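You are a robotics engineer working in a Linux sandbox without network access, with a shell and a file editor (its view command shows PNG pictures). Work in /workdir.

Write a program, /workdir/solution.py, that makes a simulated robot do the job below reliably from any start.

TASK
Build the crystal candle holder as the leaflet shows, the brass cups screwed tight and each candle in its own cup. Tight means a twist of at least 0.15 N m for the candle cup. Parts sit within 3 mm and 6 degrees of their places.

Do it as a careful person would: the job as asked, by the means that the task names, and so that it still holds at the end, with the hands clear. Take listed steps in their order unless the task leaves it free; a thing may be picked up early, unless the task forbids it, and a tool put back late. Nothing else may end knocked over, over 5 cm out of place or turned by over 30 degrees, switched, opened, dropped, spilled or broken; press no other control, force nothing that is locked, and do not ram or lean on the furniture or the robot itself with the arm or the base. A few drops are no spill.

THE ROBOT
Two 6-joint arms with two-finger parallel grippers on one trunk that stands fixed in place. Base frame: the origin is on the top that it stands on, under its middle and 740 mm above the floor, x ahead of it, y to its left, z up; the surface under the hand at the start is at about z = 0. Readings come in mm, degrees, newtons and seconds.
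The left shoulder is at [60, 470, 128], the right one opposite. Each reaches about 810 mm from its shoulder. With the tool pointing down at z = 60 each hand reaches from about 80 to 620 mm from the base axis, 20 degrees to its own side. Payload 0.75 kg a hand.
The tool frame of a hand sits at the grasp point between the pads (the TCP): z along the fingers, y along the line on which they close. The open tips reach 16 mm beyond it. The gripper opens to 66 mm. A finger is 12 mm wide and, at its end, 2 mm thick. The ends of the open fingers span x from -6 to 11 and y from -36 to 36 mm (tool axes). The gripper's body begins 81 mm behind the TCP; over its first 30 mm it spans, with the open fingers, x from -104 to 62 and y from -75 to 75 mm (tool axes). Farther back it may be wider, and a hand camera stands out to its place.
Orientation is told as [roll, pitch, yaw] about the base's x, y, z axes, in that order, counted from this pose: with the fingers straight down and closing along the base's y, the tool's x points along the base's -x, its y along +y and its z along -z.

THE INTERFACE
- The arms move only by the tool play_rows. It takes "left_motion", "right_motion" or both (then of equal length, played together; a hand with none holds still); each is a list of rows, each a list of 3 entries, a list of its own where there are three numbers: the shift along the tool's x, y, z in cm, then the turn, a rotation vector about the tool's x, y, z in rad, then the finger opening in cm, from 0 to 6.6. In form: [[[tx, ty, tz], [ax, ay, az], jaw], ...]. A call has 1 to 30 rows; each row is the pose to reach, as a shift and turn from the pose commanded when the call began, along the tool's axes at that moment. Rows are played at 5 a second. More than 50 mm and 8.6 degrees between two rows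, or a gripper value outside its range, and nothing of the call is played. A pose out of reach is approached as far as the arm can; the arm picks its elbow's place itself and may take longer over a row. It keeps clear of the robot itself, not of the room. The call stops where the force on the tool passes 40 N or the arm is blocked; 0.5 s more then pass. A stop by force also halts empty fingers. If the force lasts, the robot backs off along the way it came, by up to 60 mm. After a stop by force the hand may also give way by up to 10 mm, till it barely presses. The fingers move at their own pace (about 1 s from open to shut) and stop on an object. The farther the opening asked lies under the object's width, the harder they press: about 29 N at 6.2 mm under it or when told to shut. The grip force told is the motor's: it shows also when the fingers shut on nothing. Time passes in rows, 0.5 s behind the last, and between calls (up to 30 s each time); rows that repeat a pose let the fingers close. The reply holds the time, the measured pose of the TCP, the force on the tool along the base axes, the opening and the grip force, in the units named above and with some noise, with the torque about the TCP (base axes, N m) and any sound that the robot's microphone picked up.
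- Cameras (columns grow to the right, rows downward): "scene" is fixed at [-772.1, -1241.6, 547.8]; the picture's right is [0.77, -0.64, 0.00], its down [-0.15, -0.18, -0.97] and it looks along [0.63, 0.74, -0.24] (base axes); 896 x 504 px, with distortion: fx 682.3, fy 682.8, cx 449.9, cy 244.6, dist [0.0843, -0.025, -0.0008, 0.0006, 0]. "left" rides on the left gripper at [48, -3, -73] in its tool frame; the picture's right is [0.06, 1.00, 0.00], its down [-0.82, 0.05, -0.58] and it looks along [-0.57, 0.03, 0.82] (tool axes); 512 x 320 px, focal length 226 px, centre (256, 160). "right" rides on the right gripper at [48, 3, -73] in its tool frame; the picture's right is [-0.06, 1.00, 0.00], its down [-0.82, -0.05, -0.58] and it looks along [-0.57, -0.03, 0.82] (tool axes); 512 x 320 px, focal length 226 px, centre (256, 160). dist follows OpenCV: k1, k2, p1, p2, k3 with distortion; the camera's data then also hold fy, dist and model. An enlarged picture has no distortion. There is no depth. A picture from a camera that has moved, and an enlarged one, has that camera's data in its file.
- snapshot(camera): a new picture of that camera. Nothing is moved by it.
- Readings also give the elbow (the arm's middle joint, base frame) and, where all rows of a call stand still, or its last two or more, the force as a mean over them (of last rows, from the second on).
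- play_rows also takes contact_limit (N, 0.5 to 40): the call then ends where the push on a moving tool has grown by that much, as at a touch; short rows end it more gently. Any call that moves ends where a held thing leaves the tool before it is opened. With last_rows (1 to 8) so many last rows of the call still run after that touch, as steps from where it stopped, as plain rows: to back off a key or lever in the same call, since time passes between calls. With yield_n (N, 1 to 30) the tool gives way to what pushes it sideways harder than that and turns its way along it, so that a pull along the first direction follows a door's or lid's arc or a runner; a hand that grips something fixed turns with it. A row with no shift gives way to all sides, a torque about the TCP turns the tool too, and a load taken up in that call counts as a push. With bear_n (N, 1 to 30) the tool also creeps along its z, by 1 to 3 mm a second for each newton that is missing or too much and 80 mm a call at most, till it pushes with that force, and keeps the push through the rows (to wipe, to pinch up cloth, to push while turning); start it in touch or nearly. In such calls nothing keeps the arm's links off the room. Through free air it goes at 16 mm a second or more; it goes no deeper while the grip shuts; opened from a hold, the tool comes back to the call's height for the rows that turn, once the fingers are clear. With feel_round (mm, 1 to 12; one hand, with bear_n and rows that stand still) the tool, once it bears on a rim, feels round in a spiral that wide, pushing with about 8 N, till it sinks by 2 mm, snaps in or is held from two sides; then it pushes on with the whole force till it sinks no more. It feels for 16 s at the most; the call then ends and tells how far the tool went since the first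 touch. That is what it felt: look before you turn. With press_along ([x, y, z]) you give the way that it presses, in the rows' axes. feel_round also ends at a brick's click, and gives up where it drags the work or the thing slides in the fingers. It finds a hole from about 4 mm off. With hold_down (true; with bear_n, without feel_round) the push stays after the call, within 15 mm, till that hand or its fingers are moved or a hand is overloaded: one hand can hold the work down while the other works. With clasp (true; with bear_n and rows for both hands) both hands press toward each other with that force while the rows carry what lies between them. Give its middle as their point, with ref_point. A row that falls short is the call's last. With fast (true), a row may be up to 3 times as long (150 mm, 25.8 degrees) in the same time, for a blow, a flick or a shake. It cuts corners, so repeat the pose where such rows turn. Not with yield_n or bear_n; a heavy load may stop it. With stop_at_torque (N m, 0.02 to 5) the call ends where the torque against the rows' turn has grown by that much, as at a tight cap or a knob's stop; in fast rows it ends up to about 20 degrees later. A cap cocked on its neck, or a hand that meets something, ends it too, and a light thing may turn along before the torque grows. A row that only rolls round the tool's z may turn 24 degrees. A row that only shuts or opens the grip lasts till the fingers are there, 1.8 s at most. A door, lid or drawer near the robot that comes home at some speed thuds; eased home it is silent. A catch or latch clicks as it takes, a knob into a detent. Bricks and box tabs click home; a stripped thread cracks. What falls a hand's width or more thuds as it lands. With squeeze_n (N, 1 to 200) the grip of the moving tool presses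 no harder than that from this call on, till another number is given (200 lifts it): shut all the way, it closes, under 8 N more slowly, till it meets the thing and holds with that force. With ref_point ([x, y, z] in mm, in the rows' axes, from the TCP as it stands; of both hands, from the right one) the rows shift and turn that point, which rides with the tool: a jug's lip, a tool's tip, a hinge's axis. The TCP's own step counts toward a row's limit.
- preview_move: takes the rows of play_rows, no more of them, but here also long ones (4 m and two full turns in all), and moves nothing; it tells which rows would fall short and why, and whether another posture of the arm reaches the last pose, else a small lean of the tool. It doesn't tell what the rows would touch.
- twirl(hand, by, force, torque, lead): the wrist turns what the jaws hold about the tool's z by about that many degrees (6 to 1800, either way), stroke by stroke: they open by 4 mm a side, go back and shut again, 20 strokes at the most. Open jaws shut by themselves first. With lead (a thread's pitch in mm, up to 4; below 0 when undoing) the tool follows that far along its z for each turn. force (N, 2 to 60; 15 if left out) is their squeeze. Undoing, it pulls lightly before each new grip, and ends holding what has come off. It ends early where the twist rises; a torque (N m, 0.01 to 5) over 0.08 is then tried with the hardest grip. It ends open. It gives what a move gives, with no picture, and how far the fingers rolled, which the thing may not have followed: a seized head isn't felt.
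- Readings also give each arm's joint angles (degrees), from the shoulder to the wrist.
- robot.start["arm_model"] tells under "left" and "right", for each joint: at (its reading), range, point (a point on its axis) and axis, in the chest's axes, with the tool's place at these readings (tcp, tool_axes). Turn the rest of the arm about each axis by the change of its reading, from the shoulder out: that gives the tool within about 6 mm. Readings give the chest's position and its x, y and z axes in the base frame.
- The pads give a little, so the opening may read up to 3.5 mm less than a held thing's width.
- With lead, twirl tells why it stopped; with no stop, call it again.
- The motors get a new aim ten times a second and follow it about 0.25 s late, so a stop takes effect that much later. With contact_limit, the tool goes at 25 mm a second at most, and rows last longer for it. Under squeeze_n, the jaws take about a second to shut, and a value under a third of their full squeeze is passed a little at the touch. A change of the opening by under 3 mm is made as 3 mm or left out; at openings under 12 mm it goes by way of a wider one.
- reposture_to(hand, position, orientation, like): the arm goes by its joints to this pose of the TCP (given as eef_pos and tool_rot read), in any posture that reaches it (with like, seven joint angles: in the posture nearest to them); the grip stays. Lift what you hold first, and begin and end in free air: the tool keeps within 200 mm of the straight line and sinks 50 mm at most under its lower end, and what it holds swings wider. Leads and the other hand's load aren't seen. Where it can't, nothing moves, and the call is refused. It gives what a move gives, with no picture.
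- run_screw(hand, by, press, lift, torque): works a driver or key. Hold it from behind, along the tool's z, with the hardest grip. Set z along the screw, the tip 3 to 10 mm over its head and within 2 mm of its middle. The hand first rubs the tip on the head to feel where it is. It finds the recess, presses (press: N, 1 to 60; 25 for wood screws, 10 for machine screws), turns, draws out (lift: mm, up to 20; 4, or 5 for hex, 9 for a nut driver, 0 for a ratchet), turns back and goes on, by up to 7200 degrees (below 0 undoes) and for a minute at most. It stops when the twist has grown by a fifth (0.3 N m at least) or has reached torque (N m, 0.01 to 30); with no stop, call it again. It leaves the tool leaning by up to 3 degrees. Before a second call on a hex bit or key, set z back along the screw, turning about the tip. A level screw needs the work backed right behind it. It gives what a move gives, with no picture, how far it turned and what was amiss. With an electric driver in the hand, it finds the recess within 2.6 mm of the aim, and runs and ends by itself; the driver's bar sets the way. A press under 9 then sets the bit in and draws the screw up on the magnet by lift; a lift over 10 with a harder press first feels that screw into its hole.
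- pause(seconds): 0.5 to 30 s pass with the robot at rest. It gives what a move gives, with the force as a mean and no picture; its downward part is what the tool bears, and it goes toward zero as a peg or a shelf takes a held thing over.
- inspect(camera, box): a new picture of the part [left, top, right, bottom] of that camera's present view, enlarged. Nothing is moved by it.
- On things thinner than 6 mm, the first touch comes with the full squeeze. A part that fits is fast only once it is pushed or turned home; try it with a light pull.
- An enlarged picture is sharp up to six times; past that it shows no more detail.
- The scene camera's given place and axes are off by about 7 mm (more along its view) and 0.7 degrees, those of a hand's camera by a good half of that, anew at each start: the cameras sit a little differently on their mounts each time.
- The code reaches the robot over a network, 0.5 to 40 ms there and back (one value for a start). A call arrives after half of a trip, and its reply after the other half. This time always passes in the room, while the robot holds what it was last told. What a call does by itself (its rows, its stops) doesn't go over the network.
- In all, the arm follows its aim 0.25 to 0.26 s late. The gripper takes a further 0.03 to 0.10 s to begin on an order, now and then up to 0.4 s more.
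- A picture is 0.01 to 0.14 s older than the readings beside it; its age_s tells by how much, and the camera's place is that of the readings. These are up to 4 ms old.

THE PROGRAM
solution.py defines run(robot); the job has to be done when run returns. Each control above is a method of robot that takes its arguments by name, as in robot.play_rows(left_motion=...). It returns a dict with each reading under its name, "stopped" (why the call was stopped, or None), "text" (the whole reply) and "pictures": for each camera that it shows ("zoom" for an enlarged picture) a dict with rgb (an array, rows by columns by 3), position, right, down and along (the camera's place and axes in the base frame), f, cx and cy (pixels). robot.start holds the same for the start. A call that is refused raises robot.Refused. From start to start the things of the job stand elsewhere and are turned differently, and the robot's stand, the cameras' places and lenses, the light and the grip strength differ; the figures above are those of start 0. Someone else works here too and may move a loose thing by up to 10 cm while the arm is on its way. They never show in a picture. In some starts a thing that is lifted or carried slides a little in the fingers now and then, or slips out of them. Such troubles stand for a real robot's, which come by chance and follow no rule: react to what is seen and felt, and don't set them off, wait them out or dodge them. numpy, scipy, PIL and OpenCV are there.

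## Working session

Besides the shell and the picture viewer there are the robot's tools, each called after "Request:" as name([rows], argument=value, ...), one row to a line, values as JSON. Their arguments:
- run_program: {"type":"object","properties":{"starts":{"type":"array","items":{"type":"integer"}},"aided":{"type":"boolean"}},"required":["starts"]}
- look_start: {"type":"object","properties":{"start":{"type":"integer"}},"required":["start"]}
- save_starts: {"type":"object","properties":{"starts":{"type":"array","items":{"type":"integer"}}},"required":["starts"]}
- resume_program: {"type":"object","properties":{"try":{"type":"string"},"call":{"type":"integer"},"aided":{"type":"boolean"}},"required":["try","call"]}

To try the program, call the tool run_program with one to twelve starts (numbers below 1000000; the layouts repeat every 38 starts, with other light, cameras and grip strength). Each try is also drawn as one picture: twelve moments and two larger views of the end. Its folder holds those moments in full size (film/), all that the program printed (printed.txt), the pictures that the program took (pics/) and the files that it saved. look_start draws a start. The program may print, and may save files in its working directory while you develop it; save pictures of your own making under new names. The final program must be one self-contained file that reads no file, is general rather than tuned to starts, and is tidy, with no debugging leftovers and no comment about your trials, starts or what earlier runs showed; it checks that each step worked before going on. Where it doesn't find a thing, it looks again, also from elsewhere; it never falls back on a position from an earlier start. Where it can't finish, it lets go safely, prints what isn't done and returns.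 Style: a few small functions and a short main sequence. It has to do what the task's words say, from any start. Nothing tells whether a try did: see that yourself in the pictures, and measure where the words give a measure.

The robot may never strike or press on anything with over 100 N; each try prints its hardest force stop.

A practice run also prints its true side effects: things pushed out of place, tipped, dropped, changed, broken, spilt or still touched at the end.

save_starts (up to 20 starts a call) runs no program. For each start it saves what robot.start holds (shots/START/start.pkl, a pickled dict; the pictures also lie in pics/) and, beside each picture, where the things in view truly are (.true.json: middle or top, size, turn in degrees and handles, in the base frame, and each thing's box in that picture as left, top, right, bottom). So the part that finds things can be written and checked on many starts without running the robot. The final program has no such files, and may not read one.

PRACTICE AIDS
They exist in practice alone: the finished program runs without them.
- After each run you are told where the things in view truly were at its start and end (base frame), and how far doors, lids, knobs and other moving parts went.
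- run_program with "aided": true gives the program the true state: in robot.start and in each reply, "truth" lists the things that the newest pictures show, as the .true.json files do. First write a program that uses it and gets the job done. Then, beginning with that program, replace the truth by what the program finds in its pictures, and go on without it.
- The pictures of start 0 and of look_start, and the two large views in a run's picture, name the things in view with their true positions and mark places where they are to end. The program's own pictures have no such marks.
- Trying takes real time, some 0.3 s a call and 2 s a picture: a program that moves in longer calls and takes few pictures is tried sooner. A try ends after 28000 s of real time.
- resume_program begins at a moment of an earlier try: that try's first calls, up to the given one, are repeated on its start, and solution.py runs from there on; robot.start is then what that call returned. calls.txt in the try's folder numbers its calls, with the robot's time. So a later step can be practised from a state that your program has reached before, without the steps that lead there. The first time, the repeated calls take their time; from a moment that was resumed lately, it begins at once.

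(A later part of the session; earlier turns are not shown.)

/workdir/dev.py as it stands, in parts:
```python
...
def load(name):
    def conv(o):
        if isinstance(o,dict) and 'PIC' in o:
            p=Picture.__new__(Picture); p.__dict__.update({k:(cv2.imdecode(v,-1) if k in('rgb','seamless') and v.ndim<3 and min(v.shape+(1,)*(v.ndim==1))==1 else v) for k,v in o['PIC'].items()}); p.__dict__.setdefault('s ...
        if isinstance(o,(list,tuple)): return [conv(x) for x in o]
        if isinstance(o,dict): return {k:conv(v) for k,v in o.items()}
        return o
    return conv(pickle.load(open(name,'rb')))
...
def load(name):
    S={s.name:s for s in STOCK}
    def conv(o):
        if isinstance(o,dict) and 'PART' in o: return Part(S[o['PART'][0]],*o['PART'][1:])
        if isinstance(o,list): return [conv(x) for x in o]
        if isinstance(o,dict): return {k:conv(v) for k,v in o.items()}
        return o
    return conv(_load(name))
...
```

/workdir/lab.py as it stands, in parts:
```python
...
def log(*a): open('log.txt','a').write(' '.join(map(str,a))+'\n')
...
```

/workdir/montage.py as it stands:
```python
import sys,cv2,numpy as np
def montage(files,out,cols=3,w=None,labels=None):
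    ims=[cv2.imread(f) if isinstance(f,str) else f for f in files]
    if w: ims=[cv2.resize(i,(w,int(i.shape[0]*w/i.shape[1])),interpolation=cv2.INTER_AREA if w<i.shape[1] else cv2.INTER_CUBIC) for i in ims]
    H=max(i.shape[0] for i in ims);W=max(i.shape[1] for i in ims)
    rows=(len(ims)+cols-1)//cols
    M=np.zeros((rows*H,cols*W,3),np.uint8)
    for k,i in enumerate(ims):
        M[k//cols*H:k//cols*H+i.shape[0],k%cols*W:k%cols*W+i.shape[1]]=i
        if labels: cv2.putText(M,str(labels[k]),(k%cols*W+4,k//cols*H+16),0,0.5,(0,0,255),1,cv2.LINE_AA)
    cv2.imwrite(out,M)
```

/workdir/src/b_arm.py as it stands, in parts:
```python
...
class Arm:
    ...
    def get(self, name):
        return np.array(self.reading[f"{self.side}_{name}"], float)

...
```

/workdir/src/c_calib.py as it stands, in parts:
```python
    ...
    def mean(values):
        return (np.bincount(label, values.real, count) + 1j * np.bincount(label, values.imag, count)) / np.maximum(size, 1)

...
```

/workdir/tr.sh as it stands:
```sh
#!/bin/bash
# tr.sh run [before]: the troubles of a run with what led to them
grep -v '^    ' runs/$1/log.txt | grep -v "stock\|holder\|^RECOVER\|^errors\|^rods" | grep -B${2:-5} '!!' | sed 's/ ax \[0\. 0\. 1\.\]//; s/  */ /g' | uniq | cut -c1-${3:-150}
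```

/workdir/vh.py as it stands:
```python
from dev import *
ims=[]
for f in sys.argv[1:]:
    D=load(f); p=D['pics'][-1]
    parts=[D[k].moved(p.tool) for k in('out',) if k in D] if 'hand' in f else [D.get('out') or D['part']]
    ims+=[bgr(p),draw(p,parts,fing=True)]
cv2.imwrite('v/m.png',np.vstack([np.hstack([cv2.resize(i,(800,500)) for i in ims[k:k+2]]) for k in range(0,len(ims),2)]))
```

```bash
cd /workdir; cat src/h_plan.py; sed -n 1,75p src/d_shape.py
```

```text
# ---------------------------------------------------------------- choosing how to hold a part

# A grip: a height on the part's axis, that point's x and z in the tool's axes, and the angle between axis and tool.
# Grips at a slant let a rod pass the gripper's body, give more reach, and stand a lying part up.
SLANTS = (0, 15, -15, 25, -30, 35, 45, 55)
SHALLOW = [(np.clip(slant / 8, 0, 4.5), min(11, 8.5 + abs(slant) / 10), slant) for slant in SLANTS]
STEEP = [(0, 10.5, 45), (0, 10.5, 55), (4.5, 11, -45), (4.5, 11, -55), (0, 10, 75), (2, 9.5, -75)]
CROSSWISE = [(2, 9.5, slant) for slant in (90, -90, 105, -105)]
GRIPS = {BALL: [(0, 0, 6, slant) for slant in SLANTS], SPOOL: [(4, *grip) for grip in SHALLOW + STEEP[2:]],
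         DISH: [(4.2, *grip) for grip in SHALLOW],
         CUP: [(7, 0, 7, slant) for slant in SLANTS] + [(7, *grip) for grip in STEEP[2:] + CROSSWISE],
         CANDLE: [(22, 0, 4, slant) for slant in SLANTS[:6]] + [(5, *grip) for grip in STEEP + CROSSWISE]}
AZIMUTHS = rad(np.arange(0, 360, 15))
LOOK_BACK, LIFT, HOVER, RETREAT = 65.0, 35.0, 15.0, 45.0


def backed(T, distance):
    return shifted(T, -distance * T[:3, 2])


def opening(shape):
    return min(OPEN, 2 * shape.radius + 14)


def lean(axis):
    return turn(np.arctan2(axis[1], axis[0]) * UP) @ turn(angle(axis, UP) * Y)


def grasp_pose(part, grip, azimuth):
    height, x, z, slant = grip
    R = lean(part.axis) @ turn(azimuth * UP) @ turn(-rad(slant) * Y) @ DOWN
    return frame(part.centre + height * part.axis - R @ [x, 0, z], R)


def ease(arm, poses, jaw, blocks):
    """How comfortably the arm takes these poses: up to 1, and 0 where it cannot."""
    way = np.array([arm.joints(T) for T in poses])
    slack = joint_room(way).min()
    if slack < 3 or np.abs(np.diff(way, axis=0)).max() > 1:
        return 0.0
    tips, rest = (room.min() for room in clearances(arm, way, hand_spheres(jaw), blocks))
    if tips < 1 or rest < 3:
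        return 0.0
    return min(1, slack / 20) * min(1, 0.3 + rest / 22) * min(1, 0.6 + tips / 15)


def near(blocks, point):
    """The blocks that matter for work at this point: those close by, and the tall ones."""
    return [b for b in blocks if distances(point, [b]) < 200 or b[2] + b[5] > 80]


def holding(held, goal, azimuth):
    """The tool pose that has the held part (given in the tool's axes) at the goal."""
    R = lean(goal.axis) @ turn(azimuth * UP) @ swing(DOWN @ held.axis, UP) @ DOWN
    return frame(goal.centre - R @ held.centre, R)


def ways_to_take(bench, arm, part, grip):
    """The tool poses in which the arm can take the part with this grip, each with its ease."""
    blocks, ways = near(bench.obstacles(arm, without=part), part.centre), []
    sides = [part, Part(part.shape, part.centre, -part.axis)] if part.shape in SYMMETRIC else [part]
    for T in (grasp_pose(side, grip, azimuth) for side in sides if side.axis[2] > -0.7 for azimuth in AZIMUTHS):
        if T[2, 2] < -0.5:
            poses = [backed(T, LOOK_BACK), backed(T, 30), backed(T, 12), T, shifted(T, LIFT * UP)]
            ways.append((ease(arm, poses, opening(part.shape), blocks), T))
    return [way for way in ways if way[0] > 0]


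def way_to_put(bench, arm, held, goal):
    """The ease and the azimuth of the best way to bring the held part down to its goal."""
    blocks, ways = near(bench.obstacles(arm), goal.centre), [(0.0, 0.0)]
    for azimuth in AZIMUTHS:
        T = holding(held, goal, azimuth)
        if T[2, 2] > -0.15:
            continue
        poses = [arm.eased(shifted(T, (bench.entry(goal) + HOVER) * UP))]
        poses += [shifted(T, up * UP) for up in np.linspace(bench.entry(goal) + 2, 0, 4)]
        poses += [arm.eased(backed(T, distance)) for distance in (20, RETREAT)]
        ways.append((ease(arm, poses, opening(goal.shape), blocks), azimuth))
    return max(ways)


Plan = collections.namedtuple("Plan", "ease arm part pose goal")


def plans(bench, arms, parts, goal):
    """Ways to bring one of the parts to the goal in one go, easiest first; after a setback, in a looser order."""
    found = []
    for arm, grip in itertools.product(arms, GRIPS[goal.shape]):
        held = goal.moved(inverse(grasp_pose(goal, grip, 0)))
        put_ease = way_to_put(bench, arm, held, goal)[0] * (1 - 0.002 * abs(grip[3] - 10)) * (0.6 if goal.axis[2] > 0.5 and abs(grip[3]) > 60 else 1)
        for part in parts if put_ease > 0 else ():
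            whim = np.random.uniform(max(0.5, 1 - 0.2 * bench.setbacks), 1)
            found += [Plan(put_ease * take_ease * whim, arm, part, T, goal)
                      for take_ease, T in ways_to_take(bench, arm, part, grip)]
    return sorted(found, key=lambda plan: -plan.ease)


def detours(bench, arms, parts, goal):
    """Ways to put one of the parts on a free spot, upright or lying, from which it can be brought to the goal."""
    found, spots = [], bench.free_spots(goal.shape)[:12]
    if any(part.axis[2] < 0.5 for part in parts):
        spots += bench.free_spots(goal.shape, tilt=90)[:24]
    for spot in spots if parts else ():
        onward = plans(bench, arms, [spot], goal)
        if onward:
            first = plans(bench, arms, parts, spot)
            found += [plan._replace(ease=plan.ease * onward[0].ease) for plan in first]
            if first and first[0].ease * onward[0].ease > 0.6:
                break
    return sorted(found, key=lambda plan: -plan.ease)


def candidates(bench, arms, parts, goal):
    """Plans in the order in which they are tried, each with the room that it is to leave to the arm's own base."""
    direct = plans(bench, arms, parts, goal)
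    easy = [plan for plan in direct if plan.ease > 0.3][:30]
    yield from ((plan, 12) for plan in easy)
    others = detours(bench, arms, parts, goal)[:60] + [plan for plan in direct if plan.ease <= 0.3][:30]
    yield from ((plan, 12) for plan in others)
    yield from ((plan, 0) for plan in easy + others)


def way_to_screw(bench, arm, cup):
    """The ease of working on the cup from above, the pose in which strokes begin, and their angle."""
    q = arm.joints(backed(arm.eased(frame(cup.centre + 10 * UP, DOWN)), 8))
    circle = [np.r_[q[:5], wrist] for wrist in rad(np.arange(-115, 116, 5))]
    tips, rest = clearances(arm, circle, hand_spheres(opening(CUP)), near(bench.obstacles(arm), cup.centre))
    runs, _ = ndimage.label((tips > 1) & (rest > 9))
    if not runs.any() or joint_room(circle[0]) < 3:
        return 0.0, None, 0.0
    longest = np.nonzero(runs == np.bincount(runs)[1:].argmax() + 1)[0]
    T, stroke = arm.pose_at(circle[longest[0]]), circle[longest[-1]][5] - circle[longest[0]][5]
    return min(stroke, 2) * min(1, joint_room(circle[0]) / 25) / (1 + 20 * angle(T[:3, 2], -UP)), T, stroke
# ---------------------------------------------------------------- the parts, and fitting them to pictures

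class Shape:
    """A solid of revolution. Its outline (radius, height) runs from the top's inside round to the bottom's."""

    def __init__(self, name, outline, smooth=False):
        self.name, self.outline, self.smooth = name, np.array(outline, float), smooth
        self.radius, self.top = self.outline.max(0)
        self.bottom = self.outline[:, 1].min()
        self.solid = np.zeros((int((self.top - self.bottom) * 4) + 4, int(self.radius * 4) + 3), np.uint8)
        cv2.fillPoly(self.solid, [np.round(self.cell(*self.outline.T)).astype(np.int32)], 1)
        self.solid = cv2.erode(self.solid, np.ones((3, 3)))

    def cell(self, r, z):
        return np.stack([r, z - self.bottom + 0.25], axis=-1) * 4

    def hides(self, points, eye):
        """Which of these points the solid hides from the eye (all in its own axes)."""
        way = points[:, None] + unit(eye - points)[:, None] * np.linspace(0.8, 7.5, 28)[:, None] ** 2
        cells = np.round(self.cell(norm(way[..., :2], axis=-1), way[..., 2])).astype(int)
        cells = np.clip(cells, 0, np.array(self.solid.shape[::-1]) - 1)
        return self.solid[cells[..., 1], cells[..., 0]].any(1)

    @functools.cache
    def contour(self, distance, elevation):
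        """Points on the edges seen from an eye in the x-z plane, each with the edge's direction (n by 6)."""
        return self.edges(distance * np.array([np.cos(elevation), 0, np.sin(elevation)]))

    def edges(self, eye):
        pieces = [flanks(a, b, eye) for a, b in itertools.pairwise(self.outline) if b[1] < a[1]]
        for i in np.nonzero(self.outline[:, 0])[0]:
            circle = ring(*self.outline[i])
            if self.smooth:
                circle = circle[faces(circle, *self.outline[i - 1:i + 1], eye) != faces(circle, *self.outline[i:i + 2], eye)]
            pieces.append(circle)
        edges = np.concatenate(pieces)
        edges = edges[~self.hides(edges[:, :3], eye)]
        sights = unit(edges[:, :3] - eye) * norm(eye)
        return edges[~np.tril(norm(sights[:, None] - sights, axis=-1) < 0.9, -1).any(1)]  # coinciding edges count once


class Ball(Shape):
    """A glass ball with two flats and a bore: its silhouette and the bore are what shows."""

    def edges(self, eye):
        near, a = self.radius / norm(eye), np.linspace(0, 2 * np.pi, 120, endpoint=False)[:, None]
        outward = np.cos(a) * Y + np.sin(a) * np.cross(unit(eye), Y)
        circle = np.c_[self.radius * (near * unit(eye) + np.sqrt(1 - near ** 2) * outward), np.cross(unit(eye), outward)]
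        flats = np.r_[ring(*self.outline[0]), ring(*self.outline[-1])]
        rims = (np.sign(flats[:, 2]) * eye[2] > self.top) != (flats[:, :3] @ eye > self.radius ** 2)
        return np.r_[circle[np.abs(circle[:, 2]) < self.top], flats[rims], flanks((3.6, 18), (3.6, -18), eye),
                     ring(4.6, self.top), ring(4.6, self.bottom)]


class Planted(Shape):
    """A candle whose foot is hidden in the rack or in a cup."""

    def edges(self, eye):
        edges = np.r_[super().edges(eye), ring(*self.outline[1])]
        return edges[edges[:, 2] > -20]


def ring(r, z):
    a = np.linspace(0, 2 * np.pi, int(np.clip(3 * r, 12, 60)), endpoint=False)
    return np.c_[r * np.cos(a), r * np.sin(a), z + 0 * a, -np.sin(a), np.cos(a), 0 * a]


def faces(circle, a, b, eye):
    """Where on this circle the cone from outline point a to b is turned toward the eye."""
    normals = (a[1] - b[1]) * unit(circle[:, :3] * [1, 1, 0]) + (b[0] - a[0]) * UP
    return (normals * (eye - circle[:, :3])).sum(1) > 0


def flanks(a, b, eye):
    """The two straight silhouette lines of the cone from outline point a to b."""
```

```bash
cd /workdir; python vh.py runs/035_start153/looks/0726_seat.pkl runs/035_start153/looks/0787_seat.pkl; sed -n 75,125p src/d_shape.py; python - <<'E'
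import pickle
s=pickle.load(open('/workdir/shots/0/start.pkl','rb'))
print(s['arm_model']['left'])
E
```

```text
    """The two straight silhouette lines of the cone from outline point a to b."""
    cosine = (a[0] + (b[0] - a[0]) * (eye[2] - a[1]) / (b[1] - a[1])) / (eye[0] + 1e-9)
    if abs(cosine) >= 1:
        return np.zeros((0, 6))
    start, end = (np.array([r * cosine, r * np.sqrt(1 - cosine ** 2), z]) for r, z in (a, b))
    count = int(norm(np.cross(end - start, unit(eye))) / 2 + 0.5)
    line = np.c_[np.linspace(start, end, 2 * count + 1)[1::2], np.tile(unit(end - start), (count, 1))]
    return np.r_[line, line * [1, -1, 1, 1, -1, 1]]


BALL = Ball("ball", [(12, 19), (22.5, 0), (12, -19)])
SPOOL = Shape("spool", [(3.6, 6), (4.6, 7), (12, 7), (13, 4), (10.2, 2.4), (10.2, -2.4), (13, -4), (12, -7),
                        (4.6, -7), (3.6, -6)])
DISH = Shape("dish", [(3.6, 0), (4.6, 1), (21, 1), (25.5, 7), (27, 7), (27, 1.5), (13, -5), (12, -7),
                      (4.6, -7), (3.6, -6)])
CUP = Shape("cup", [(0, -2), (11.2, -2), (11.2, 15.5), (12.4, 17), (14.9, 17), (14.9, -5), (10.6, -17),
                    (4.5, -17), (3.3, -15.8), (0, -9)])
CANDLE = Shape("candle", [(0, 45), (2.7, 45), (9.7, 37.3), (10.6, 4), (10.6, -43.5), (9.5, -45), (0, -45)], smooth=True)
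SYMMETRIC = (BALL, SPOOL)  # the same either way up
PLANTED = Planted("candle", CANDLE.outline, smooth=True)
COLLAR = Shape("collar", [(3, 0), (14.5, 0), (14.5, -2), (12, -6), (19, -10.5), (19, -14), (0, -14)])
RODS = {name: Shape("rod", [(0, 0), (2.2, 0), (3, -0.8), (3, -length), (0, -length)])
        for name, length in dict(medium=107, tall=159, short=55).items()}


class Part:
    """A shape at a place."""

    def __init__(self, shape, centre, axis=UP, score=0.0):
        self.shape, self.centre, self.axis, self.score = shape, np.array(centre, float), axis, score

    def moved(self, T):
        return Part(self.shape, apply(T, self.centre), T[:3, :3] @ self.axis, self.score)

    def nudged(self, step):
        """Shifted by the first three numbers and turned by the last three."""
        return Part(self.shape, self.centre + step[:3], turn(step[3:]) @ self.axis)

    def contour(self, eye):
        sight = eye - self.centre
        level = unit(sight - sight @ self.axis * self.axis + 1e-3 * across(self.axis)[0])
        axes = np.array([level, np.cross(self.axis, level), self.axis])
        elevation = np.round((np.pi / 2 - angle(sight, self.axis)) / 0.04) * 0.04
        edges = self.shape.contour(np.exp(np.round(np.log(norm(sight)) * 8) / 8), elevation)
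        return self.centre + edges[:, :3] @ axes, edges[:, 3:] @ axes


def agreement(parts, pictures, steps, blur):
    """How well the pictures' edges follow the parts' (0 to 1) after each of these small common steps."""
    total, count = np.zeros(len(steps)), 0
    middle = np.mean([part.centre for part in parts], axis=0)
{'at': [30.88, -6.54, 0.0, 82.28, -0.1, 105.38, 30.73], 'range': [[-175.0, 175.0], [-104.0, 70.0], [0.0, 0.0], [2.0, 178.0], [-175.0, 175.0], [-105.0, 126.0], [-175.0, 175.0]], 'point': [[60.0, 470.0, -48.0], [60.0, 470.0, 0.0], [60.0, 470.0, 0.0], [81.4, 457.2, 304.9], [247.8, 357.7, 354.1], [331.0, 308.0, 378.8], [329.3, 309.2, 274.0]], 'axis': [[0.0, 0.0, -1.0], [0.5132, 0.8583, 0.0], [0.0, 0.0, 0.0], [0.5132, 0.8583, 0.0], [-0.8318, 0.4974, -0.2463], [0.5128, 0.8585, 0.0017], [0.0159, -0.0115, 0.9998]], 'slides': [False, False, False, False, False, False, False], 'tcp': [327.9, 310.3, 179.0], 'tool_axes': [[-0.9999, 0.0013, 0.0151], [0.0015, 0.9999, 0.0114], [-0.0151, 0.0115, -0.9998]]}
```

View /workdir/v/m.png

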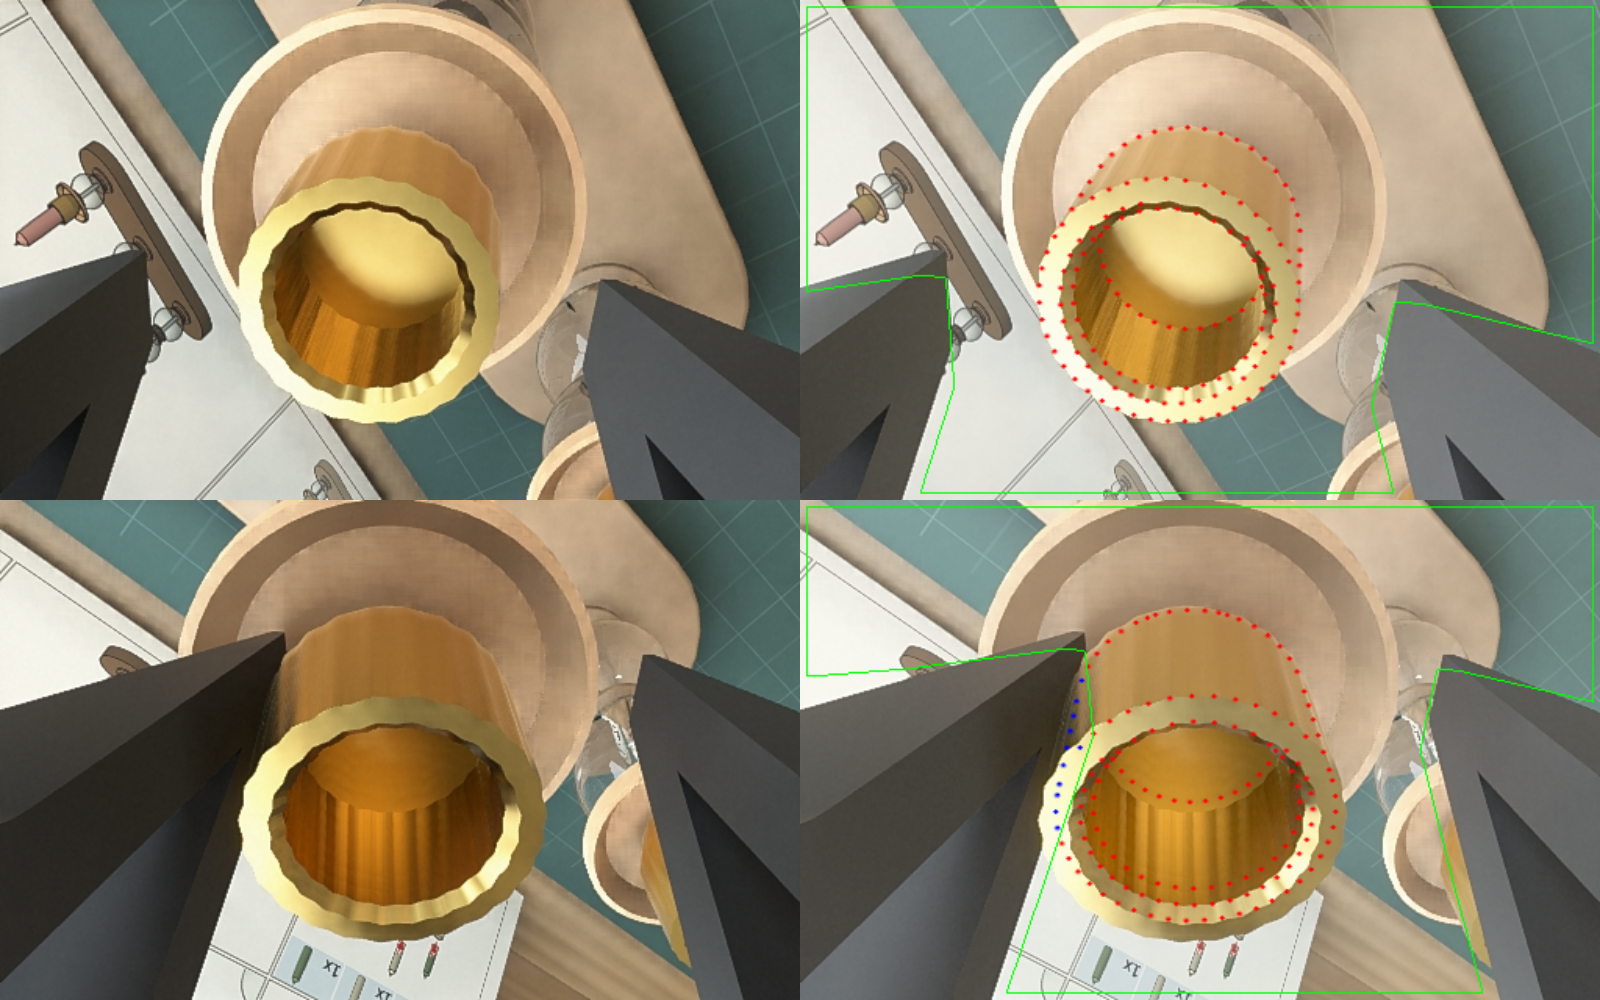

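```bash
cd /workdir; cat dev.py | head -70; ls shots | wc -l; ls shots | head -50 | tr '\n' ' '; ls benches | head -50 | tr '\n' ' '; for r in runs/03[135]_*; do echo -n "$r "; grep '  screw' $r/log.txt | tail -1 | sed 's/np.float64//g; s/array//g; s/  */ /g' | cut -c1-200; done
```

```text
import os;os.environ["OMP_NUM_THREADS"]=os.environ["OPENBLAS_NUM_THREADS"]="1"
import glob,pickle,time,sys,json
for _f in sorted(glob.glob('/workdir/src/*.py')): exec(compile(open(_f).read(),_f,'exec'))
from montage import montage
np.set_printoptions(precision=2,suppress=True,linewidth=200)
def load(name):
    def conv(o):
        if isinstance(o,dict) and 'PIC' in o:
            p=Picture.__new__(Picture); p.__dict__.update({k:(cv2.imdecode(v,-1) if k in('rgb','seamless') and v.ndim<3 and min(v.shape+(1,)*(v.ndim==1))==1 else v) for k,v in o['PIC'].items()}); p.__dict__.setdefault('seamless',np.ones(p.rgb.shape[:2],np.uint8)); return p
        if isinstance(o,(list,tuple)): return [conv(x) for x in o]
        if isinstance(o,dict): return {k:conv(v) for k,v in o.items()}
        return o
    return conv(pickle.load(open(name,'rb')))
class FakeRobot: start={}
def fake(side,err=None):
    a=Arm(FakeRobot,side)
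    if err is not None: a.error=err
    return a
def bgr(p): return p.rgb[...,::-1].copy()

def draw(p,parts,gamma=.7,fing=False):
    O=(255*(bgr(p)/255.)**gamma).astype(np.uint8)
    for part in parts:
        pts,_=part.contour(p.eye); ok=p.shows(pts)
        for (u,v),k in zip(p.project(pts),ok):
            if abs(u)<5000 and abs(v)<5000: cv2.circle(O,(int(u*16),int(v*16)),14,(0,0,255) if k else (255,0,0),-1,cv2.LINE_AA,4)
    if fing: cv2.drawContours(O,cv2.findContours(p.clear.astype(np.uint8),cv2.RETR_LIST,cv2.CHAIN_APPROX_NONE)[0],-1,(0,255,0))
    return O
def pp(p): return f'{p.shape.name} {p.centre} tilt {np.degrees(angle(p.axis,UP)):.1f} ax {p.axis} s {p.score:.2f}'
def survey_of(path):
    D=load(path); arms=[fake(s,D['err'][s].copy()) for s in('left','right')]
    pics=[p for s in('left','right') for p in D['V'][s]]
    return arms,pics
def truth_of(n):
    th={}
    for f in glob.glob(f'/workdir/shots/{n%38}/pics/*.true.json'):
        for t in json.load(open(f))['things']: th[(t['name'],tuple(t['centre']))]=t
    return list(th.values())
def mosaic(pics,z=15):
    P=plan_points(z); best=np.zeros(P.shape[:2]); O=np.zeros(P.shape,np.uint8)
    for p in pics:
        w=p.shows(P)*unit(p.eye-P)[...,2]; m=w>best; best[m]=w[m]
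        O[m]=cv2.remap(cv2.blur(bgr(p),(3,3)),p.project(P).astype(np.float32),None,1)[m]
    return O
def aligned(path):
    arms,pics=survey_of(path); align(arms,pics); return arms,pics
cv2.setNumThreads(1)
def crops(pics,c,r=35,size=200,parts=None,k=6):
    out=[]
    for p in sorted(pics,key=lambda p:-unit(p.eye-c)[2]):
        if p.shows(np.array([c]))[0] and len(out)<k:
            u,v=p.project(np.array(c,float)); h=p.f*r/norm(p.eye-c); s=size/2/h
            out.append(cv2.warpAffine(draw(p,parts or [],.9),np.array([[s,0,size/2-s*u],[0,s,size/2-s*v]]),(size,size),flags=cv2.INTER_CUBIC))
    return out+[np.zeros((size,size,3),np.uint8)]*(k-len(out))
def bench_of(n):
    D=pickle.load(open(f'/workdir/benches/{n}.pkl','rb')); S={s.name:s for s in STOCK}
    B=Bench.__new__(Bench); B.mat=D['mat']; B.rods={k:Part(RODS[k],*p[1:]) for k,p in D['rods'].items()}
    B.candles={k:Part(CANDLE,*p[1:]) for k,p in D['candles'].items()}; B.rack=np.mean([c.centre for c in B.candles.values()],0)
    B.stacks={k:[] for k in B.rods}; B.seen=[Part(S[p[0]],*p[1:]) for p in D['seen']]
    return B,[fake(s,e) for s,e in zip(('left','right'),D['err'])]
_load=load
def load(name):
    S={s.name:s for s in STOCK}
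    def conv(o):
        if isinstance(o,dict) and 'PART' in o: return Part(S[o['PART'][0]],*o['PART'][1:])
        if isinstance(o,list): return [conv(x) for x in o]
        if isinstance(o,dict): return {k:conv(v) for k,v in o.items()}
        return o
    return conv(_load(name))
def state_of(run,call):
38
0 1 10 11 12 13 14 15 16 17 18 19 2 20 21 22 23 24 25 26 27 28 29 3 30 31 32 33 34 35 36 37 4 5 6 7 8 9 0.pkl 12.pkl 13.pkl 23.pkl 27.pkl 3.pkl runs/031_start117  screw [('left', (1.96), (230.0), ([ -66., 26., 53., -2., 101., -115.])), ('right', (0.26), (230.0), ([ 70., 42., 27., -4., 110., -115.]))]
runs/031_start14  screw [('left', (1.04), (230.0), ([ -51., 38., 32., 1., 107., -115.])), ('right', 0.0, (0.0), False)]
runs/031_start24  screw [('left', (1.68), (230.0), ([ -53., 30., 47., -0., 104., -115.])), ('right', 0.0, (0.0), False)]
runs/031_start69  screw [('left', (2.0), (230.0), ([ -58., 20., 62., -3., 96., -115.])), ('right', 0.0, (0.0), False)]
runs/031_start8  screw [('left', (0.3), (230.0), ([ -58., 42., 25., 1., 110., -115.])), ('right', 0.0, (0.0), False)]
runs/031_start80  screw [('left', (0.6), (230.0), ([ -50., 41., 26., 2., 112., -115.])), ('right', 0.0, (0.0), False)]
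runs/033_start114 runs/033_start115 runs/033_start119  screw [('left', (0.94), (230.0), ([ -50., 39., 31., 1., 108., -115.])), ('right', 0.0, (0.0), False)]
runs/033_start120 runs/033_start121 runs/033_start123 runs/033_start124  screw [('left', (0.28), (230.0), ([ -58., 41., 27., 4., 108., -115.])), ('right', 0.0, (0.0), False)]
runs/033_start126 runs/033_start129 runs/033_start130 runs/033_start131 runs/033_start132 runs/035_start152  screw [('left', (0.25), (230.0), ([ -56., 42., 25., -1., 112., -115.])), ('right', 0.0, (0.0), False)]
runs/035_start153  screw [('left', (0.39), (230.0), ([ -56., 43., 24., -4., 110., -115.])), ('right', 0.0, (0.0), False)]
runs/035_start157  screw [('left', (0.95), (230.0), ([ -50., 39., 31., 1., 108., -115.])), ('right', 0.0, (0.0), False)]
runs/035_start158  screw [('left', (0.66), (230.0), ([ -50., 41., 27., 1., 111., -115.])), ('right', 0.0, (0.0), False)]
runs/035_start159  screw [('left', (0.3), (230.0), ([ -58., 41., 27., 2., 108., -115.])), ('right', 0.0, (0.0), False)]
runs/035_start164  screw [('left', (1.76), (230.0), ([ -67., 28., 50., 2., 103., -115.])), ('right', (0.25), (230.0), ([ 69., 42., 25., -1., 111., -115.]))]
```

```bash
cd /workdir; for n in 157 158 159 152 164; do echo == $n; ./tr.sh 035_start$n 4 140; tail -8 runs/035_start$n/log.txt | grep -v '^    ' | cut -c1-120; done
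```

```text
== 157
 screw [('left', np.float64(0.02), np.float64(15.0), array([ -57., 52., 28., 1., 90., -115.])), ('right', np.float64(1.43), np.float64(110.0
 seat cup [395.7 -28.2 108.7] ax [-0. 0. 1.] s 0.49 off [ 0.71 -0.23 3.16]
 tighten True
 seat cup [395.9 -28. 107.5] ax [0.01 0. 1. ] s 0.47 off [ 0.88 -0.01 2. ]
 !! screw: the cup is not in its place
--
 screw [('left', np.float64(0.02), np.float64(15.0), array([ -57., 52., 28., 1., 90., -110.])), ('right', np.float64(1.39), np.float64(110.0
 seat cup [396.3 -27.8 105.7] ax [-0. -0. 1.] s 0.48 off [ 0.72 -0.21 0.21]
 tighten True
 seat cup [396. -28.1 107.4] ax [-0.01 -0. 1. ] s 0.48 off [ 0.49 -0.52 1.87]
 !! screw: the cup is not in its place
  holder [array([395.86, 172.35, 149.9 ]), array([395.64,  72.35, 201.9 ]), array([395.41, -27.65,  97.9 ])]
  seat candle [396.1 171.9 200.2] ax [-0. -0.  1.] s 0.44 off [ 0.27 -0.47 -0.3 ]
  seat candle [395.9  71.8 252.5] ax [ 0. -0.  1.] s 0.45 off [ 0.27 -0.55  0.02]
  seat candle [395.7 -27.3 149.2] ax [-0.  0.  1.] s 0.38 off [0.32 0.37 0.71]
== 158
 seat ball [399.1 73.5 165.6] ax [-0.02 -0.03 1. ] s 0.34 off [ 0.59 -0.72 0.13]
STEP dish tall call 406 real 632
 plan 0.81 left dish [ 115. -108.3 6.9] s 0.43 slant 15 -> [398.5 74.2 191.5]
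 locate dish [ 114.9 -108.4 6.9] s 0.70 moved [-0.08 -0.08 0.02]
 !! locate: a dish is not where it was seen
 !! take: a dish is not where it was seen
--
 screw [('left', np.float64(0.66), np.float64(230.0), array([ -50., 41., 27., 1., 110., -115.])), ('right', 0.0, np.float64(0.0), False)]
 seat cup [399.3 73.7 212.5] ax [-0.01 0. 1. ] s 0.47 off [ 0.46 -0.01 3.04]
 tighten True
 seat cup [394.8 74.6 208.2] ax [0.02 0.02 1. ] s 0.24 off [-4.02 0.9 -1.3 ]
 !! screw: the cup is not in its place
  holder [array([399.65, 173.97, 149.77]), array([399.11,  73.97, 201.77]), array([398.57, -26.03,  97.77])]
  seat candle [399.8 174.3 200.7] ax [-0.    0.01  1.  ] s 0.46 off [0.18 0.29 0.21]
  seat candle [399.6  73.6 252.7] ax [-0.  0.  1.] s 0.50 off [ 0.49 -0.4   0.16]
  seat candle [398.3 -26.  149.2] ax [ 0.   -0.01  1.  ] s 0.38 off [-0.25 -0.    0.66]
== 159
 in hand ball [-0.7 -0.2 4.4] ax [-0.82 -0.01 -0.58] s 0.37 moved [-1.35 -0.18 -0.38] [-0.32 -0.52 0.46] world ball [353.2 23.2 239.7] ax [-
 seat ball [354. 24.3 61.9] ax [-0.03 -0. 1. ] s 0.37 off [ 0.87 -0.46 0.39]
STEP ball medium call 180 real 210
 plan 0.87 left ball [543.2 324.6 19.1] s 0.30 slant 35 -> [353.1 124.7 61.5]
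 !! locate: a ball is not where it was seen
 !! take: a ball is not where it was seen
--
STEP spool medium call 457 real 478
 plan 0.68 left spool [322. 200.7 16.1] s 0.51 slant 15 -> [352.9 124.7 87.5]
 locate spool [322.7 201. 15.3] s 0.69 moved [ 0.67 0.29 -0.77]
 locate spool [321.8 199.8 15.3] s 0.44 moved [-0.94 -1.2 -0.03]
 !! put: the left arm was stopped: stopped in row 4 (left hand): the held thing left the tool; the commanded pose is now the measured one
--
 in hand spool [-0.8 0.1 14. ] ax [ 0.49 0. -0.87] s 0.63 moved [0.74 0.12 0.52] [0. 0.74 0.01] world spool [355.8 125. 176. ] ax [-0.01 0.0
 seat spool [353.7 124.3 88.5] ax [-0.01 0.04 1. ] s 0.42 off [ 0.75 -0.38 0.99]
STEP ball tall call 697 real 668
 plan 0.95 left ball [219.1 397.8 21.8] ax [0.82 0.1 0.57] s 0.21 slant 35 -> [353.2 24.7 113.5]
 !! locate: 
 !! take: 
  holder [array([354.09, 125.3 , 149.76]), array([354.04,  25.3 , 201.76]), array([354.  , -74.7 ,  97.76])]
  seat candle [353.9 125.2 201. ] ax [-0.  0.  1.] s 0.54 off [-0.18 -0.05  0.52]
  seat candle [353.9  25.5 253.1] ax [-0. -0.  1.] s 0.58 off [-0.17  0.24  0.62]
  seat candle [353.6 -74.6 149.1] ax [-0. -0.  1.] s 0.42 off [-0.37  0.14  0.55]
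== 152
  holder [array([354.47, 127.92, 149.8 ]), array([354.73,  27.92, 201.8 ]), array([354.99, -72.08,  97.8 ])]
  seat candle [354.5 128.  201.3] ax [-0.01  0.01  1.  ] s 0.47 off [0.03 0.09 0.8 ]
  seat candle [354.3  28.  253.4] ax [ 0. -0.  1.] s 0.57 off [-0.42  0.12  0.86]
  seat candle [355.1 -71.8 149.3] ax [-0.01  0.    1.  ] s 0.43 off [0.09 0.27 0.82]
== 164
  holder [array([255.58, 124.17, 149.74]), array([256.04,  24.17, 201.74]), array([256.5 , -75.83,  97.74])]
  seat candle [255.6 123.8 200.8] ax [-0.  0.  1.] s 0.47 off [ 0.05 -0.39  0.33]
  seat candle [255.6  25.3 253. ] ax [-0.   -0.02  1.  ] s 0.52 off [-0.39  1.11  0.52]
  seat candle [256.  -75.5 149.2] ax [-0.    0.01  1.  ] s 0.50 off [-0.47  0.33  0.7 ]
```

```bash
cd /workdir; python - <<'E'
import glob,json,numpy as np
out=[]
for n in range(38):
    th={}
    for f in glob.glob(f'shots/{n}/pics/*.true.json'):
        for t in json.load(open(f))['things']: th.setdefault(t['name'],t)
    b=[t for k,t in th.items() if 'base' in k]
    if b: out.append((n,b[0]['centre'],b[0].get('turn')))
for o in out: print(o, round(min(np.hypot(o[1][0]-60,abs(o[1][1]-s*470)) for s in(1,-1))))
print(list(th))
E
grep -h '^rods' runs/03[135]_*/log.txt | sed 's/array//g; s/  */ /g' | cut -c1-100
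```

```text
['crystal ball', 'spool spacer', 'drip dish', 'green candle', 'cream candle', 'pink candle', 'candle cup']
rods [([251.79, 127.76, 149.69]), ([251.75, 27.76, 201.69]), ([251.7 , -72.24, 97.69])] candles {'gr
rods [([392.75, 173.11, 149.58]), ([392.7 , 73.11, 201.58]), ([392.64, -26.89, 97.58])] candles {'gr
rods [([352.3 , 175.75, 149.69]), ([352.29, 75.75, 201.69]), ([352.28, -24.25, 97.69])] candles {'gr
rods [([298.46, 173.88, 149.81]), ([298.53, 73.88, 201.81]), ([298.59, -26.12, 97.81])] candles {'gr
rods [([343.7, 123.8, 149.7]), ([343.69, 23.8 , 201.7 ]), ([343.68, -76.2 , 97.7 ])] candles {'green
rods [([398.97, 173.39, 149.64]), ([399.01, 73.39, 201.64]), ([399.05, -26.61, 97.64])] candles {'gr
rods [([394.92, 171.68, 149.62]), ([394.96, 71.68, 201.62]), ([395. , -28.32, 97.62])] candles {'gre
rods [([347.54, 121.28, 149.69]), ([347.57, 21.28, 201.69]), ([347.6 , -78.72, 97.69])] candles {'gr
rods [([354.86, 126.72, 149.8 ]), ([354.9 , 26.72, 201.8 ]), ([354.94, -73.28, 97.8 ])] candles {'gr
rods [([347.14, 125.63, 149.8 ]), ([347.19, 25.63, 201.8 ]), ([347.24, -74.37, 97.8 ])] candles {'gr
rods [([394.87, 172.03, 149.9 ]), ([394.92, 72.03, 201.9 ]), ([394.97, -27.97, 97.9 ])] candles {'gr
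rods [([398.48, 174.22, 149.77]), ([398.53, 74.22, 201.77]), ([398.57, -25.78, 97.77])] candles {'gr
rods [([353.06, 124.71, 149.76]), ([353.09, 24.71, 201.76]), ([353.12, -75.29, 97.76])] candles {'gr
rods [([255.71, 124.46, 149.74]), ([255.72, 24.46, 201.74]), ([255.73, -75.54, 97.74])] candles {'gr
```

```bash
cd /workdir; cat src/e_room.py; cat src/g_bench.py; grep -h '^rods' runs/*/log.txt | sed 's/array//g; s/  */ /g' | python -c "
import sys,re,collections
c=collections.Counter()
for l in sys.stdin:
    v=[float(x) for x in re.findall(r'-?\d+\.?\d*',l)][:9]
    c[(round(v[3]/25)*25,round(v[4]/25)*25)]+=1
print(c)"
```

```text
# ---------------------------------------------------------------- keeping clear of things

def block(centre, half, radius=0.0, R=np.eye(3)):
    """A box, widened in its own plan by a radius: with no half sizes in x and y, a cylinder."""
    return np.r_[centre, half, radius, R.ravel()]


def box(low, high):
    return block(np.add(low, high) / 2, np.subtract(high, low) / 2)


def envelope(part):
    shape = part.shape
    middle = part.centre + part.axis * (shape.top + shape.bottom) / 2
    return block(middle, [0, 0, (shape.top - shape.bottom) / 2], shape.radius, swing(UP, part.axis))


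def distances(points, blocks):
    """How far each point lies outside the nearest block."""
    nearest = np.full(points.shape[:-1], np.inf)
    for b in blocks:
        x, y, z = np.moveaxis(np.abs((points - b[:3]) @ b[7:].reshape(3, 3)) - b[3:6], -1, 0)
        flat = np.hypot(np.maximum(x, 0), np.maximum(y, 0)) + np.minimum(np.maximum(x, y), 0) - b[6]
        outside = np.hypot(np.maximum(flat, 0), np.maximum(z, 0)) + np.minimum(np.maximum(flat, z), 0)
        nearest = np.minimum(nearest, outside)
    return nearest


def hand_spheres(jaw, held=None):
    """Spheres (x, y, z, radius in the tool's axes) that cover the hand and what it holds."""
    finger = [(-5, 10, 1.5, 15, 1.2), (-5, 8, 4, 6, 4), (-7.5, 8, 7.5, -5, 6), (-10, 11, 11, -16, 8),
              (-13, 15, 14, -28, 10), (-14, 18, 17, -42, 12), (-10, 12, 17, -58, 13), (-10, 12, 17, -74, 13)]
    spheres = [(x, side * (jaw / 2 + y), z, r) for *xs, y, z, r in finger for x in xs for side in (-1, 1)]
    spheres += [(x, y, -85, 13) for x in (-11, 11) for y in np.linspace(-63, 63, 9)]
    spheres += [(x, side * y, -101, 12) for x, y in ((30, 45), (50, 25)) for side in (-1, 1)]
    spheres += [(0, 0, z, 32) for z in (-115, -150, -190)] + [(52, 0, -84, 15), (32, 0, -87, 7)]
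    spheres += [(x, y, z, 18) for x, z in ((-100, -108), (-80, -120)) for y in (-10, 10)]
    spheres += [(-55, 0, -130, 18), (-30, 0, -95, 10)]
    if held:
        u, v = across(held.axis)
        ring = [0 * u] + [held.shape.radius * (np.cos(a) * u + np.sin(a) * v) for a in np.arange(8) * np.pi / 4]
        levels = np.linspace(held.shape.bottom, held.shape.top, 3)
        spheres += [(*(held.centre + z * held.axis + out), 0) for z in levels for out in ring]
    return np.array(spheres, float)


def clearances(arm, way, spheres, blocks):
    """For each of these joint readings, the room left round the fingertips and round the rest of the arm."""
    centres = []
    for q in way:
        tool, joints, _ = chain(arm.side, q + arm.error[:6])
        centres.append(np.r_[apply(tool, spheres[:, :3]), np.linspace(joints[2], joints[3], 8)])
    room = distances(apply(arm.base(), centres), blocks) - np.r_[spheres[:, 3], 50, np.full(7, 32)]
    return room[:, :8].min(1), room[:, 8:].min(1)


def joint_room(q):
    """How far, in degrees, the joints are from the ends of their ranges."""
    return np.degrees(np.minimum(q - LOWEST, HIGHEST - q).min(axis=-1))


def spaced(corners):
    """Joint readings close to each other along straight pieces."""
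    reach = np.array([550, 600, 450, 220, 220, 120])
    return np.concatenate([np.linspace(a, b, int(norm((b - a) * reach) / 15) + 2) for a, b in zip(corners, corners[1:])])


def routes(arm, goal, spheres, blocks, margin=22.0):
    """Clear ways to the goal (joint readings), each given by its corners: first the plain ones."""
    start, random = arm.joints(), np.random.default_rng(0)
    ends = np.minimum(*clearances(arm, [start, goal], spheres, blocks)) - 2
    if ends[1] < -3:
        return

    def raised(q, lift, scatter):
        T = shifted(arm.pose_at(q), lift * UP)
        wrist = apply(T, -HAND * UP) - SHOULDER[arm.side]
        T = shifted(T, -unit(wrist) * np.clip(norm(wrist) - 0.97 * (UPPER + FORE), 0, lift))
        return arm.joints(T) + random.normal(size=6) * scatter

    plain = sorted(itertools.product((0, 50, 110, 180, 260), repeat=2), key=sum)
    tries = [(*lifts, 0, widening) for widening in (0.15, 0.03) for lifts in plain]
    tries += [(*random.uniform(0, 260, 2), rad(scatter), 0.05) for scatter in np.linspace(3, 25, 300)]
    for first, last, scatter, widening in tries:
        corners = np.clip([raised(start, first, scatter), raised(goal, last, scatter)], LOWEST + 0.05, HIGHEST - 0.02)
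        way = spaced([start, *corners, goal])
        gone = np.r_[0, np.cumsum(norm(np.diff([forward(arm.side, q)[:3, 3] for q in way], axis=0), axis=1))]
        needed = np.minimum(margin, np.minimum(ends[0] + widening * gone, ends[1] + widening * (gone[-1] - gone)))
        if np.all(np.minimum(*clearances(arm, way, spheres, blocks)) > needed):
            yield [start, *corners, goal]


# ---------------------------------------------------------------- what is where

STOCK = {BALL: 6, SPOOL: 3, DISH: 3, CUP: 3, CANDLE: 3}
COLOURS = dict(medium="green", tall="cream", short="pink")  # from the least red to the reddest
THREAD = 3.5  # how far above its seat a cup rests before it is screwed


class Bench:
    """The things on the bench, as far as the pictures have shown them."""

    def __init__(self, pictures):
        self.mat = find_mat(pictures)
        self.rods = find_rods(pictures, self.mat)
        self.origin = self.rods["tall"].centre.copy()
        self.slots, self.leaflet = find_slots(pictures, self.mat), find_leaflet(pictures, self.origin)
        self.stacks = {name: [] for name in self.rods}
        self.seen, self.candles, self.empty, self.setbacks = [], {}, [], 0
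        self.take_stock(pictures)

    def holder(self):
        """The rods, their collars and all that has been put on them."""
        rods = list(self.rods.values())
        return rods + [Part(COLLAR, [*rod.centre[:2], COLLAR_TOP]) for rod in rods] + sum(self.stacks.values(), [])

    def follow_holder(self, pictures):
        """Find the holder again, which may have been pushed."""
        parts, pivot = self.holder(), self.rods["tall"].centre
        turns = [frame(pivot - R @ pivot, R) for R in map(turn, np.outer(rad(np.arange(-15, 16, 3)), UP))]
        finds = [search([part.moved(T) for part in parts], pictures, 40, 2.5) for T in turns]
        for part, found in zip(parts, fit(max(finds, key=lambda found: found[0].score), pictures, SLIDING)):
            part.centre[:2] = found.centre[:2]

    def take_stock(self, pictures):
        """Find the parts that are still loose; candles get their names by the order of their colours."""
        vacant = distances(plan_points(22.0), self.furniture()) > 10
        self.seen = [part for part in find_loose(pictures, self.mat, vacant)
                     if distances(part.centre, self.furniture()) > part.shape.radius - 3
                     and (part.score > 0.25 or all(norm(part.centre - place) > 20 for place in self.empty))]
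        colours = [colour for rod, colour in COLOURS.items() if CANDLE not in (part.shape for part in self.stacks[rod])]
        candles = [candle for candle in (refit(slot, pictures, 2) for slot in self.slots) if candle.score > 0.18]
        if len(candles) < len(colours):
            candles += find_stray_candles(pictures, self.mat, vacant)
        candles = sorted(candles[:len(colours)], key=lambda candle: redness(candle, pictures))
        self.candles = dict(zip(colours if len(candles) == len(colours) else itertools.count(), candles))

    def loose(self, shape):
        """The likeliest of the parts seen, as many as there are left of their kind."""
        used = sum(part.shape is shape for stack in self.stacks.values() for part in stack)
        return [part for part in self.seen if part.shape is shape][:STOCK[shape] - used]

    def lying_about(self):
        return [part for shape in STOCK for part in self.loose(shape)] + list(self.candles.values())

    def parts_for(self, shape, rod):
        if shape is CANDLE:
            return [candle for colour, candle in self.candles.items() if colour == COLOURS[rod]]
        return self.loose(shape)

    def furniture(self):
        """The base, the rack, the leaflet, the window, the wall, the bench's edge, and the robot's mast and feet."""
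        x, y, _ = self.origin
        medium, tall, short = (rod.centre * [1, 1, 0] for rod in self.rods.values())
        blocks = [block(tall, [0, 102, 29], 48, swing(Y, medium - short)), block([*self.slots[1].centre[:2], 0], [23, 73, 38]),
                  block(apply(self.leaflet, [80, 0, 128]), [10, 216, 155], R=self.leaflet[:3, :3] @ turn(rad(30) * Y)),
                  block(apply(self.leaflet, [135, 0, 0]), [60, 214, 130], R=self.leaflet[:3, :3]), box([x + 310, -900, 0], [1500, 900, 900]),
                  box([-900, y + 575, 0], [1500, 900, 900]), box([-900, -900, 0], [x - 440, 900, 22]),
                  block([-5, 0, 0], [0, 0, 600], 50)]
        for x, y, _ in SHOULDER.values():
            blocks += [block([x, y, 0], [0, 0, 28], 105), block([x, y, 0], [0, 0, 175], 58),
                       block([x - 110, y, 0], [70, 75, 90])]
        return blocks

    def ground(self):
        return [box([-900, -900, -100], [1500, 900, 0]), box([*self.mat[0], -100], [*self.mat[1], MAT_TOP])]

    def obstacles(self, arm, without=None):
        parts = self.lying_about() + self.holder()
        other_arm = block(-SHOULDER[arm.side] * Y, [600, 120, 600])
        return self.furniture() + self.ground() + [other_arm] + [envelope(p) for p in parts if p is not without]

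    def seat(self, shape, rod, raised=0.0):
        """Where the next part on this rod belongs."""
        rise = {BALL: 38, SPOOL: 14, DISH: 8, CUP: 15}
        floor = COLLAR_TOP + sum(rise[part.shape] for part in self.stacks[rod])
        return Part(shape, [*self.rods[rod].centre[:2], floor - shape.bottom + raised])

    def rod_under(self, goal):
        return next((name for name, rod in self.rods.items() if norm(rod.centre[:2] - goal.centre[:2]) < 10), None)

    def entry(self, goal):
        """How far above its goal a part meets the rod's tip or the cup's rim."""
        rod = self.rod_under(goal)
        if rod is None:
            return 0.0
        return self.rods[rod].centre[2] + 25.5 * (goal.shape is CANDLE) - goal.centre[2] - goal.shape.bottom

    def free_spots(self, shape, tilt=0):
        """The shape, standing or tilted, at places with room round them; first those that both arms reach."""
        places = PLAN[::5, ::5].reshape(-1, 2)
        places = places[np.all([level(self.mat, places + step) == level(self.mat, places) for step in (-35, 35)], 0)]
        things = self.furniture() + [envelope(part) for part in self.lying_about()]
        room = distances(np.c_[places, np.full(len(places), 20.0)], things) - max(shape.radius, shape.top)
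        far = np.max([norm(places - shoulder[:2], axis=1) for shoulder in SHOULDER.values()], axis=0)
        spots = []
        for i in np.argsort(far - 3 * np.minimum(room, 60) + 2 * np.maximum(0, 160 - norm(places, axis=1))):
            if room[i] > 20 and places[i, 0] > 60 and all(norm(places[i] - spot) > 45 for spot in spots):
                spots.append(places[i])
        azimuths = rad(np.arange(0, 360, 60) if tilt else [0])
        return [resting(shape, spot, level(self.mat, spot), azimuth, rad(tilt)) for spot in spots for azimuth in azimuths]

    def add(self, part, rod):
        """Note a part, meant for this rod, that has been put down on the bench."""
        if part.shape is CANDLE:
            self.candles[COLOURS[rod]] = part
        else:
            self.seen.insert(0, part)

    def replace(self, old, new):
        """Note that a part has turned up elsewhere, or (None) that it is no longer loose."""
        self.seen = [new if part is old else part for part in self.seen if new or part is not old]
        self.candles = {colour: new if candle is old else candle for colour, candle in self.candles.items()
                        if new or candle is not old}
Counter({(350, 25): 10, (400, 75): 10, (250, 25): 7, (350, 75): 3, (300, 75): 2})
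```

```bash
cd /workdir; cat > jit.py <<'E'
import re,glob,sys,numpy as np,collections
D=collections.defaultdict(list); S=collections.defaultdict(list)
for f in sum((glob.glob(f'runs/{r}_*/log.txt') for r in sys.argv[1:]),[]):
    last={}
    for l in open(f):
        m=re.match(r"    #\d+ t\d+ (\w) (\w+) (.*?) r(\d+) p\[(.*?)\] q\[(.*?)\]",l)
        if not m: continue
        s,name,opt,r,p,q=m.groups(); p=np.array(p.split(),float); q=np.array(q.split(),float)
        if "'squeeze_n': 16" in opt and s in last: D[int(q[2])//3*3 if q[2]<45 else 45].append(p[2]-last[s][2])
        if "stop_at_torque" in opt and s in last: S[int(q[2])//3*3 if q[2]<45 else 45].append(p[2]-last[s][2])
        last[s]=p
for k in sorted(D): print('grip',k,len(D[k]),'rms %.1f'%np.std(D[k]),'min %.1f max %.1f'%(min(D[k]),max(D[k])))
for k in sorted(S): print('stroke',k,len(S[k]),'mean %.1f rms %.1f'%(np.mean(S[k]),np.std(S[k])),'min %.1f max %.1f'%(min(S[k]),max(S[k])))
E
python jit.py 031 033; echo; python jit.py 035
```

```text
grip 24 8 rms 1.5 min -3.2 max 1.3
grip 27 7 rms 1.4 min -0.7 max 3.7
grip 30 6 rms 2.3 min -3.4 max 4.0
grip 33 1 rms 0.0 min -4.5 max -4.5
grip 36 33 rms 1.3 min -2.8 max 3.0
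grip 45 109 rms 0.7 min -3.4 max 1.8
stroke 24 4 mean -0.1 rms 1.4 min -1.4 max 2.0
stroke 27 11 mean 0.2 rms 0.9 min -1.0 max 2.3
stroke 30 4 mean -0.0 rms 0.7 min -0.5 max 1.2
stroke 33 2 mean 2.5 rms 2.6 min -0.1 max 5.1
stroke 36 31 mean -0.3 rms 0.8 min -1.8 max 3.5
stroke 39 2 mean -0.3 rms 0.1 min -0.3 max -0.2
stroke 45 109 mean -0.4 rms 0.3 min -1.0 max 1.5

grip 21 2 rms 4.2 min -6.7 max 1.8
grip 24 11 rms 3.0 min -3.7 max 6.7
grip 27 8 rms 3.3 min -6.7 max 4.8
grip 30 5 rms 2.7 min -2.3 max 5.2
grip 33 10 rms 1.5 min -3.6 max 1.2
grip 36 12 rms 1.4 min -3.0 max 2.1
grip 39 1 rms 0.0 min -0.1 max -0.1
grip 45 76 rms 1.0 min -3.7 max 3.0
stroke 27 12 mean -1.6 rms 0.7 min -3.0 max -0.3
stroke 30 12 mean -1.4 rms 0.8 min -3.4 max -0.5
stroke 33 4 mean -0.9 rms 0.2 min -1.1 max -0.6
stroke 36 15 mean -0.7 rms 1.0 min -4.1 max 0.1
stroke 39 6 mean -0.7 rms 0.1 min -0.8 max -0.4
stroke 45 76 mean -0.7 rms 0.5 min -2.1 max -0.1
```

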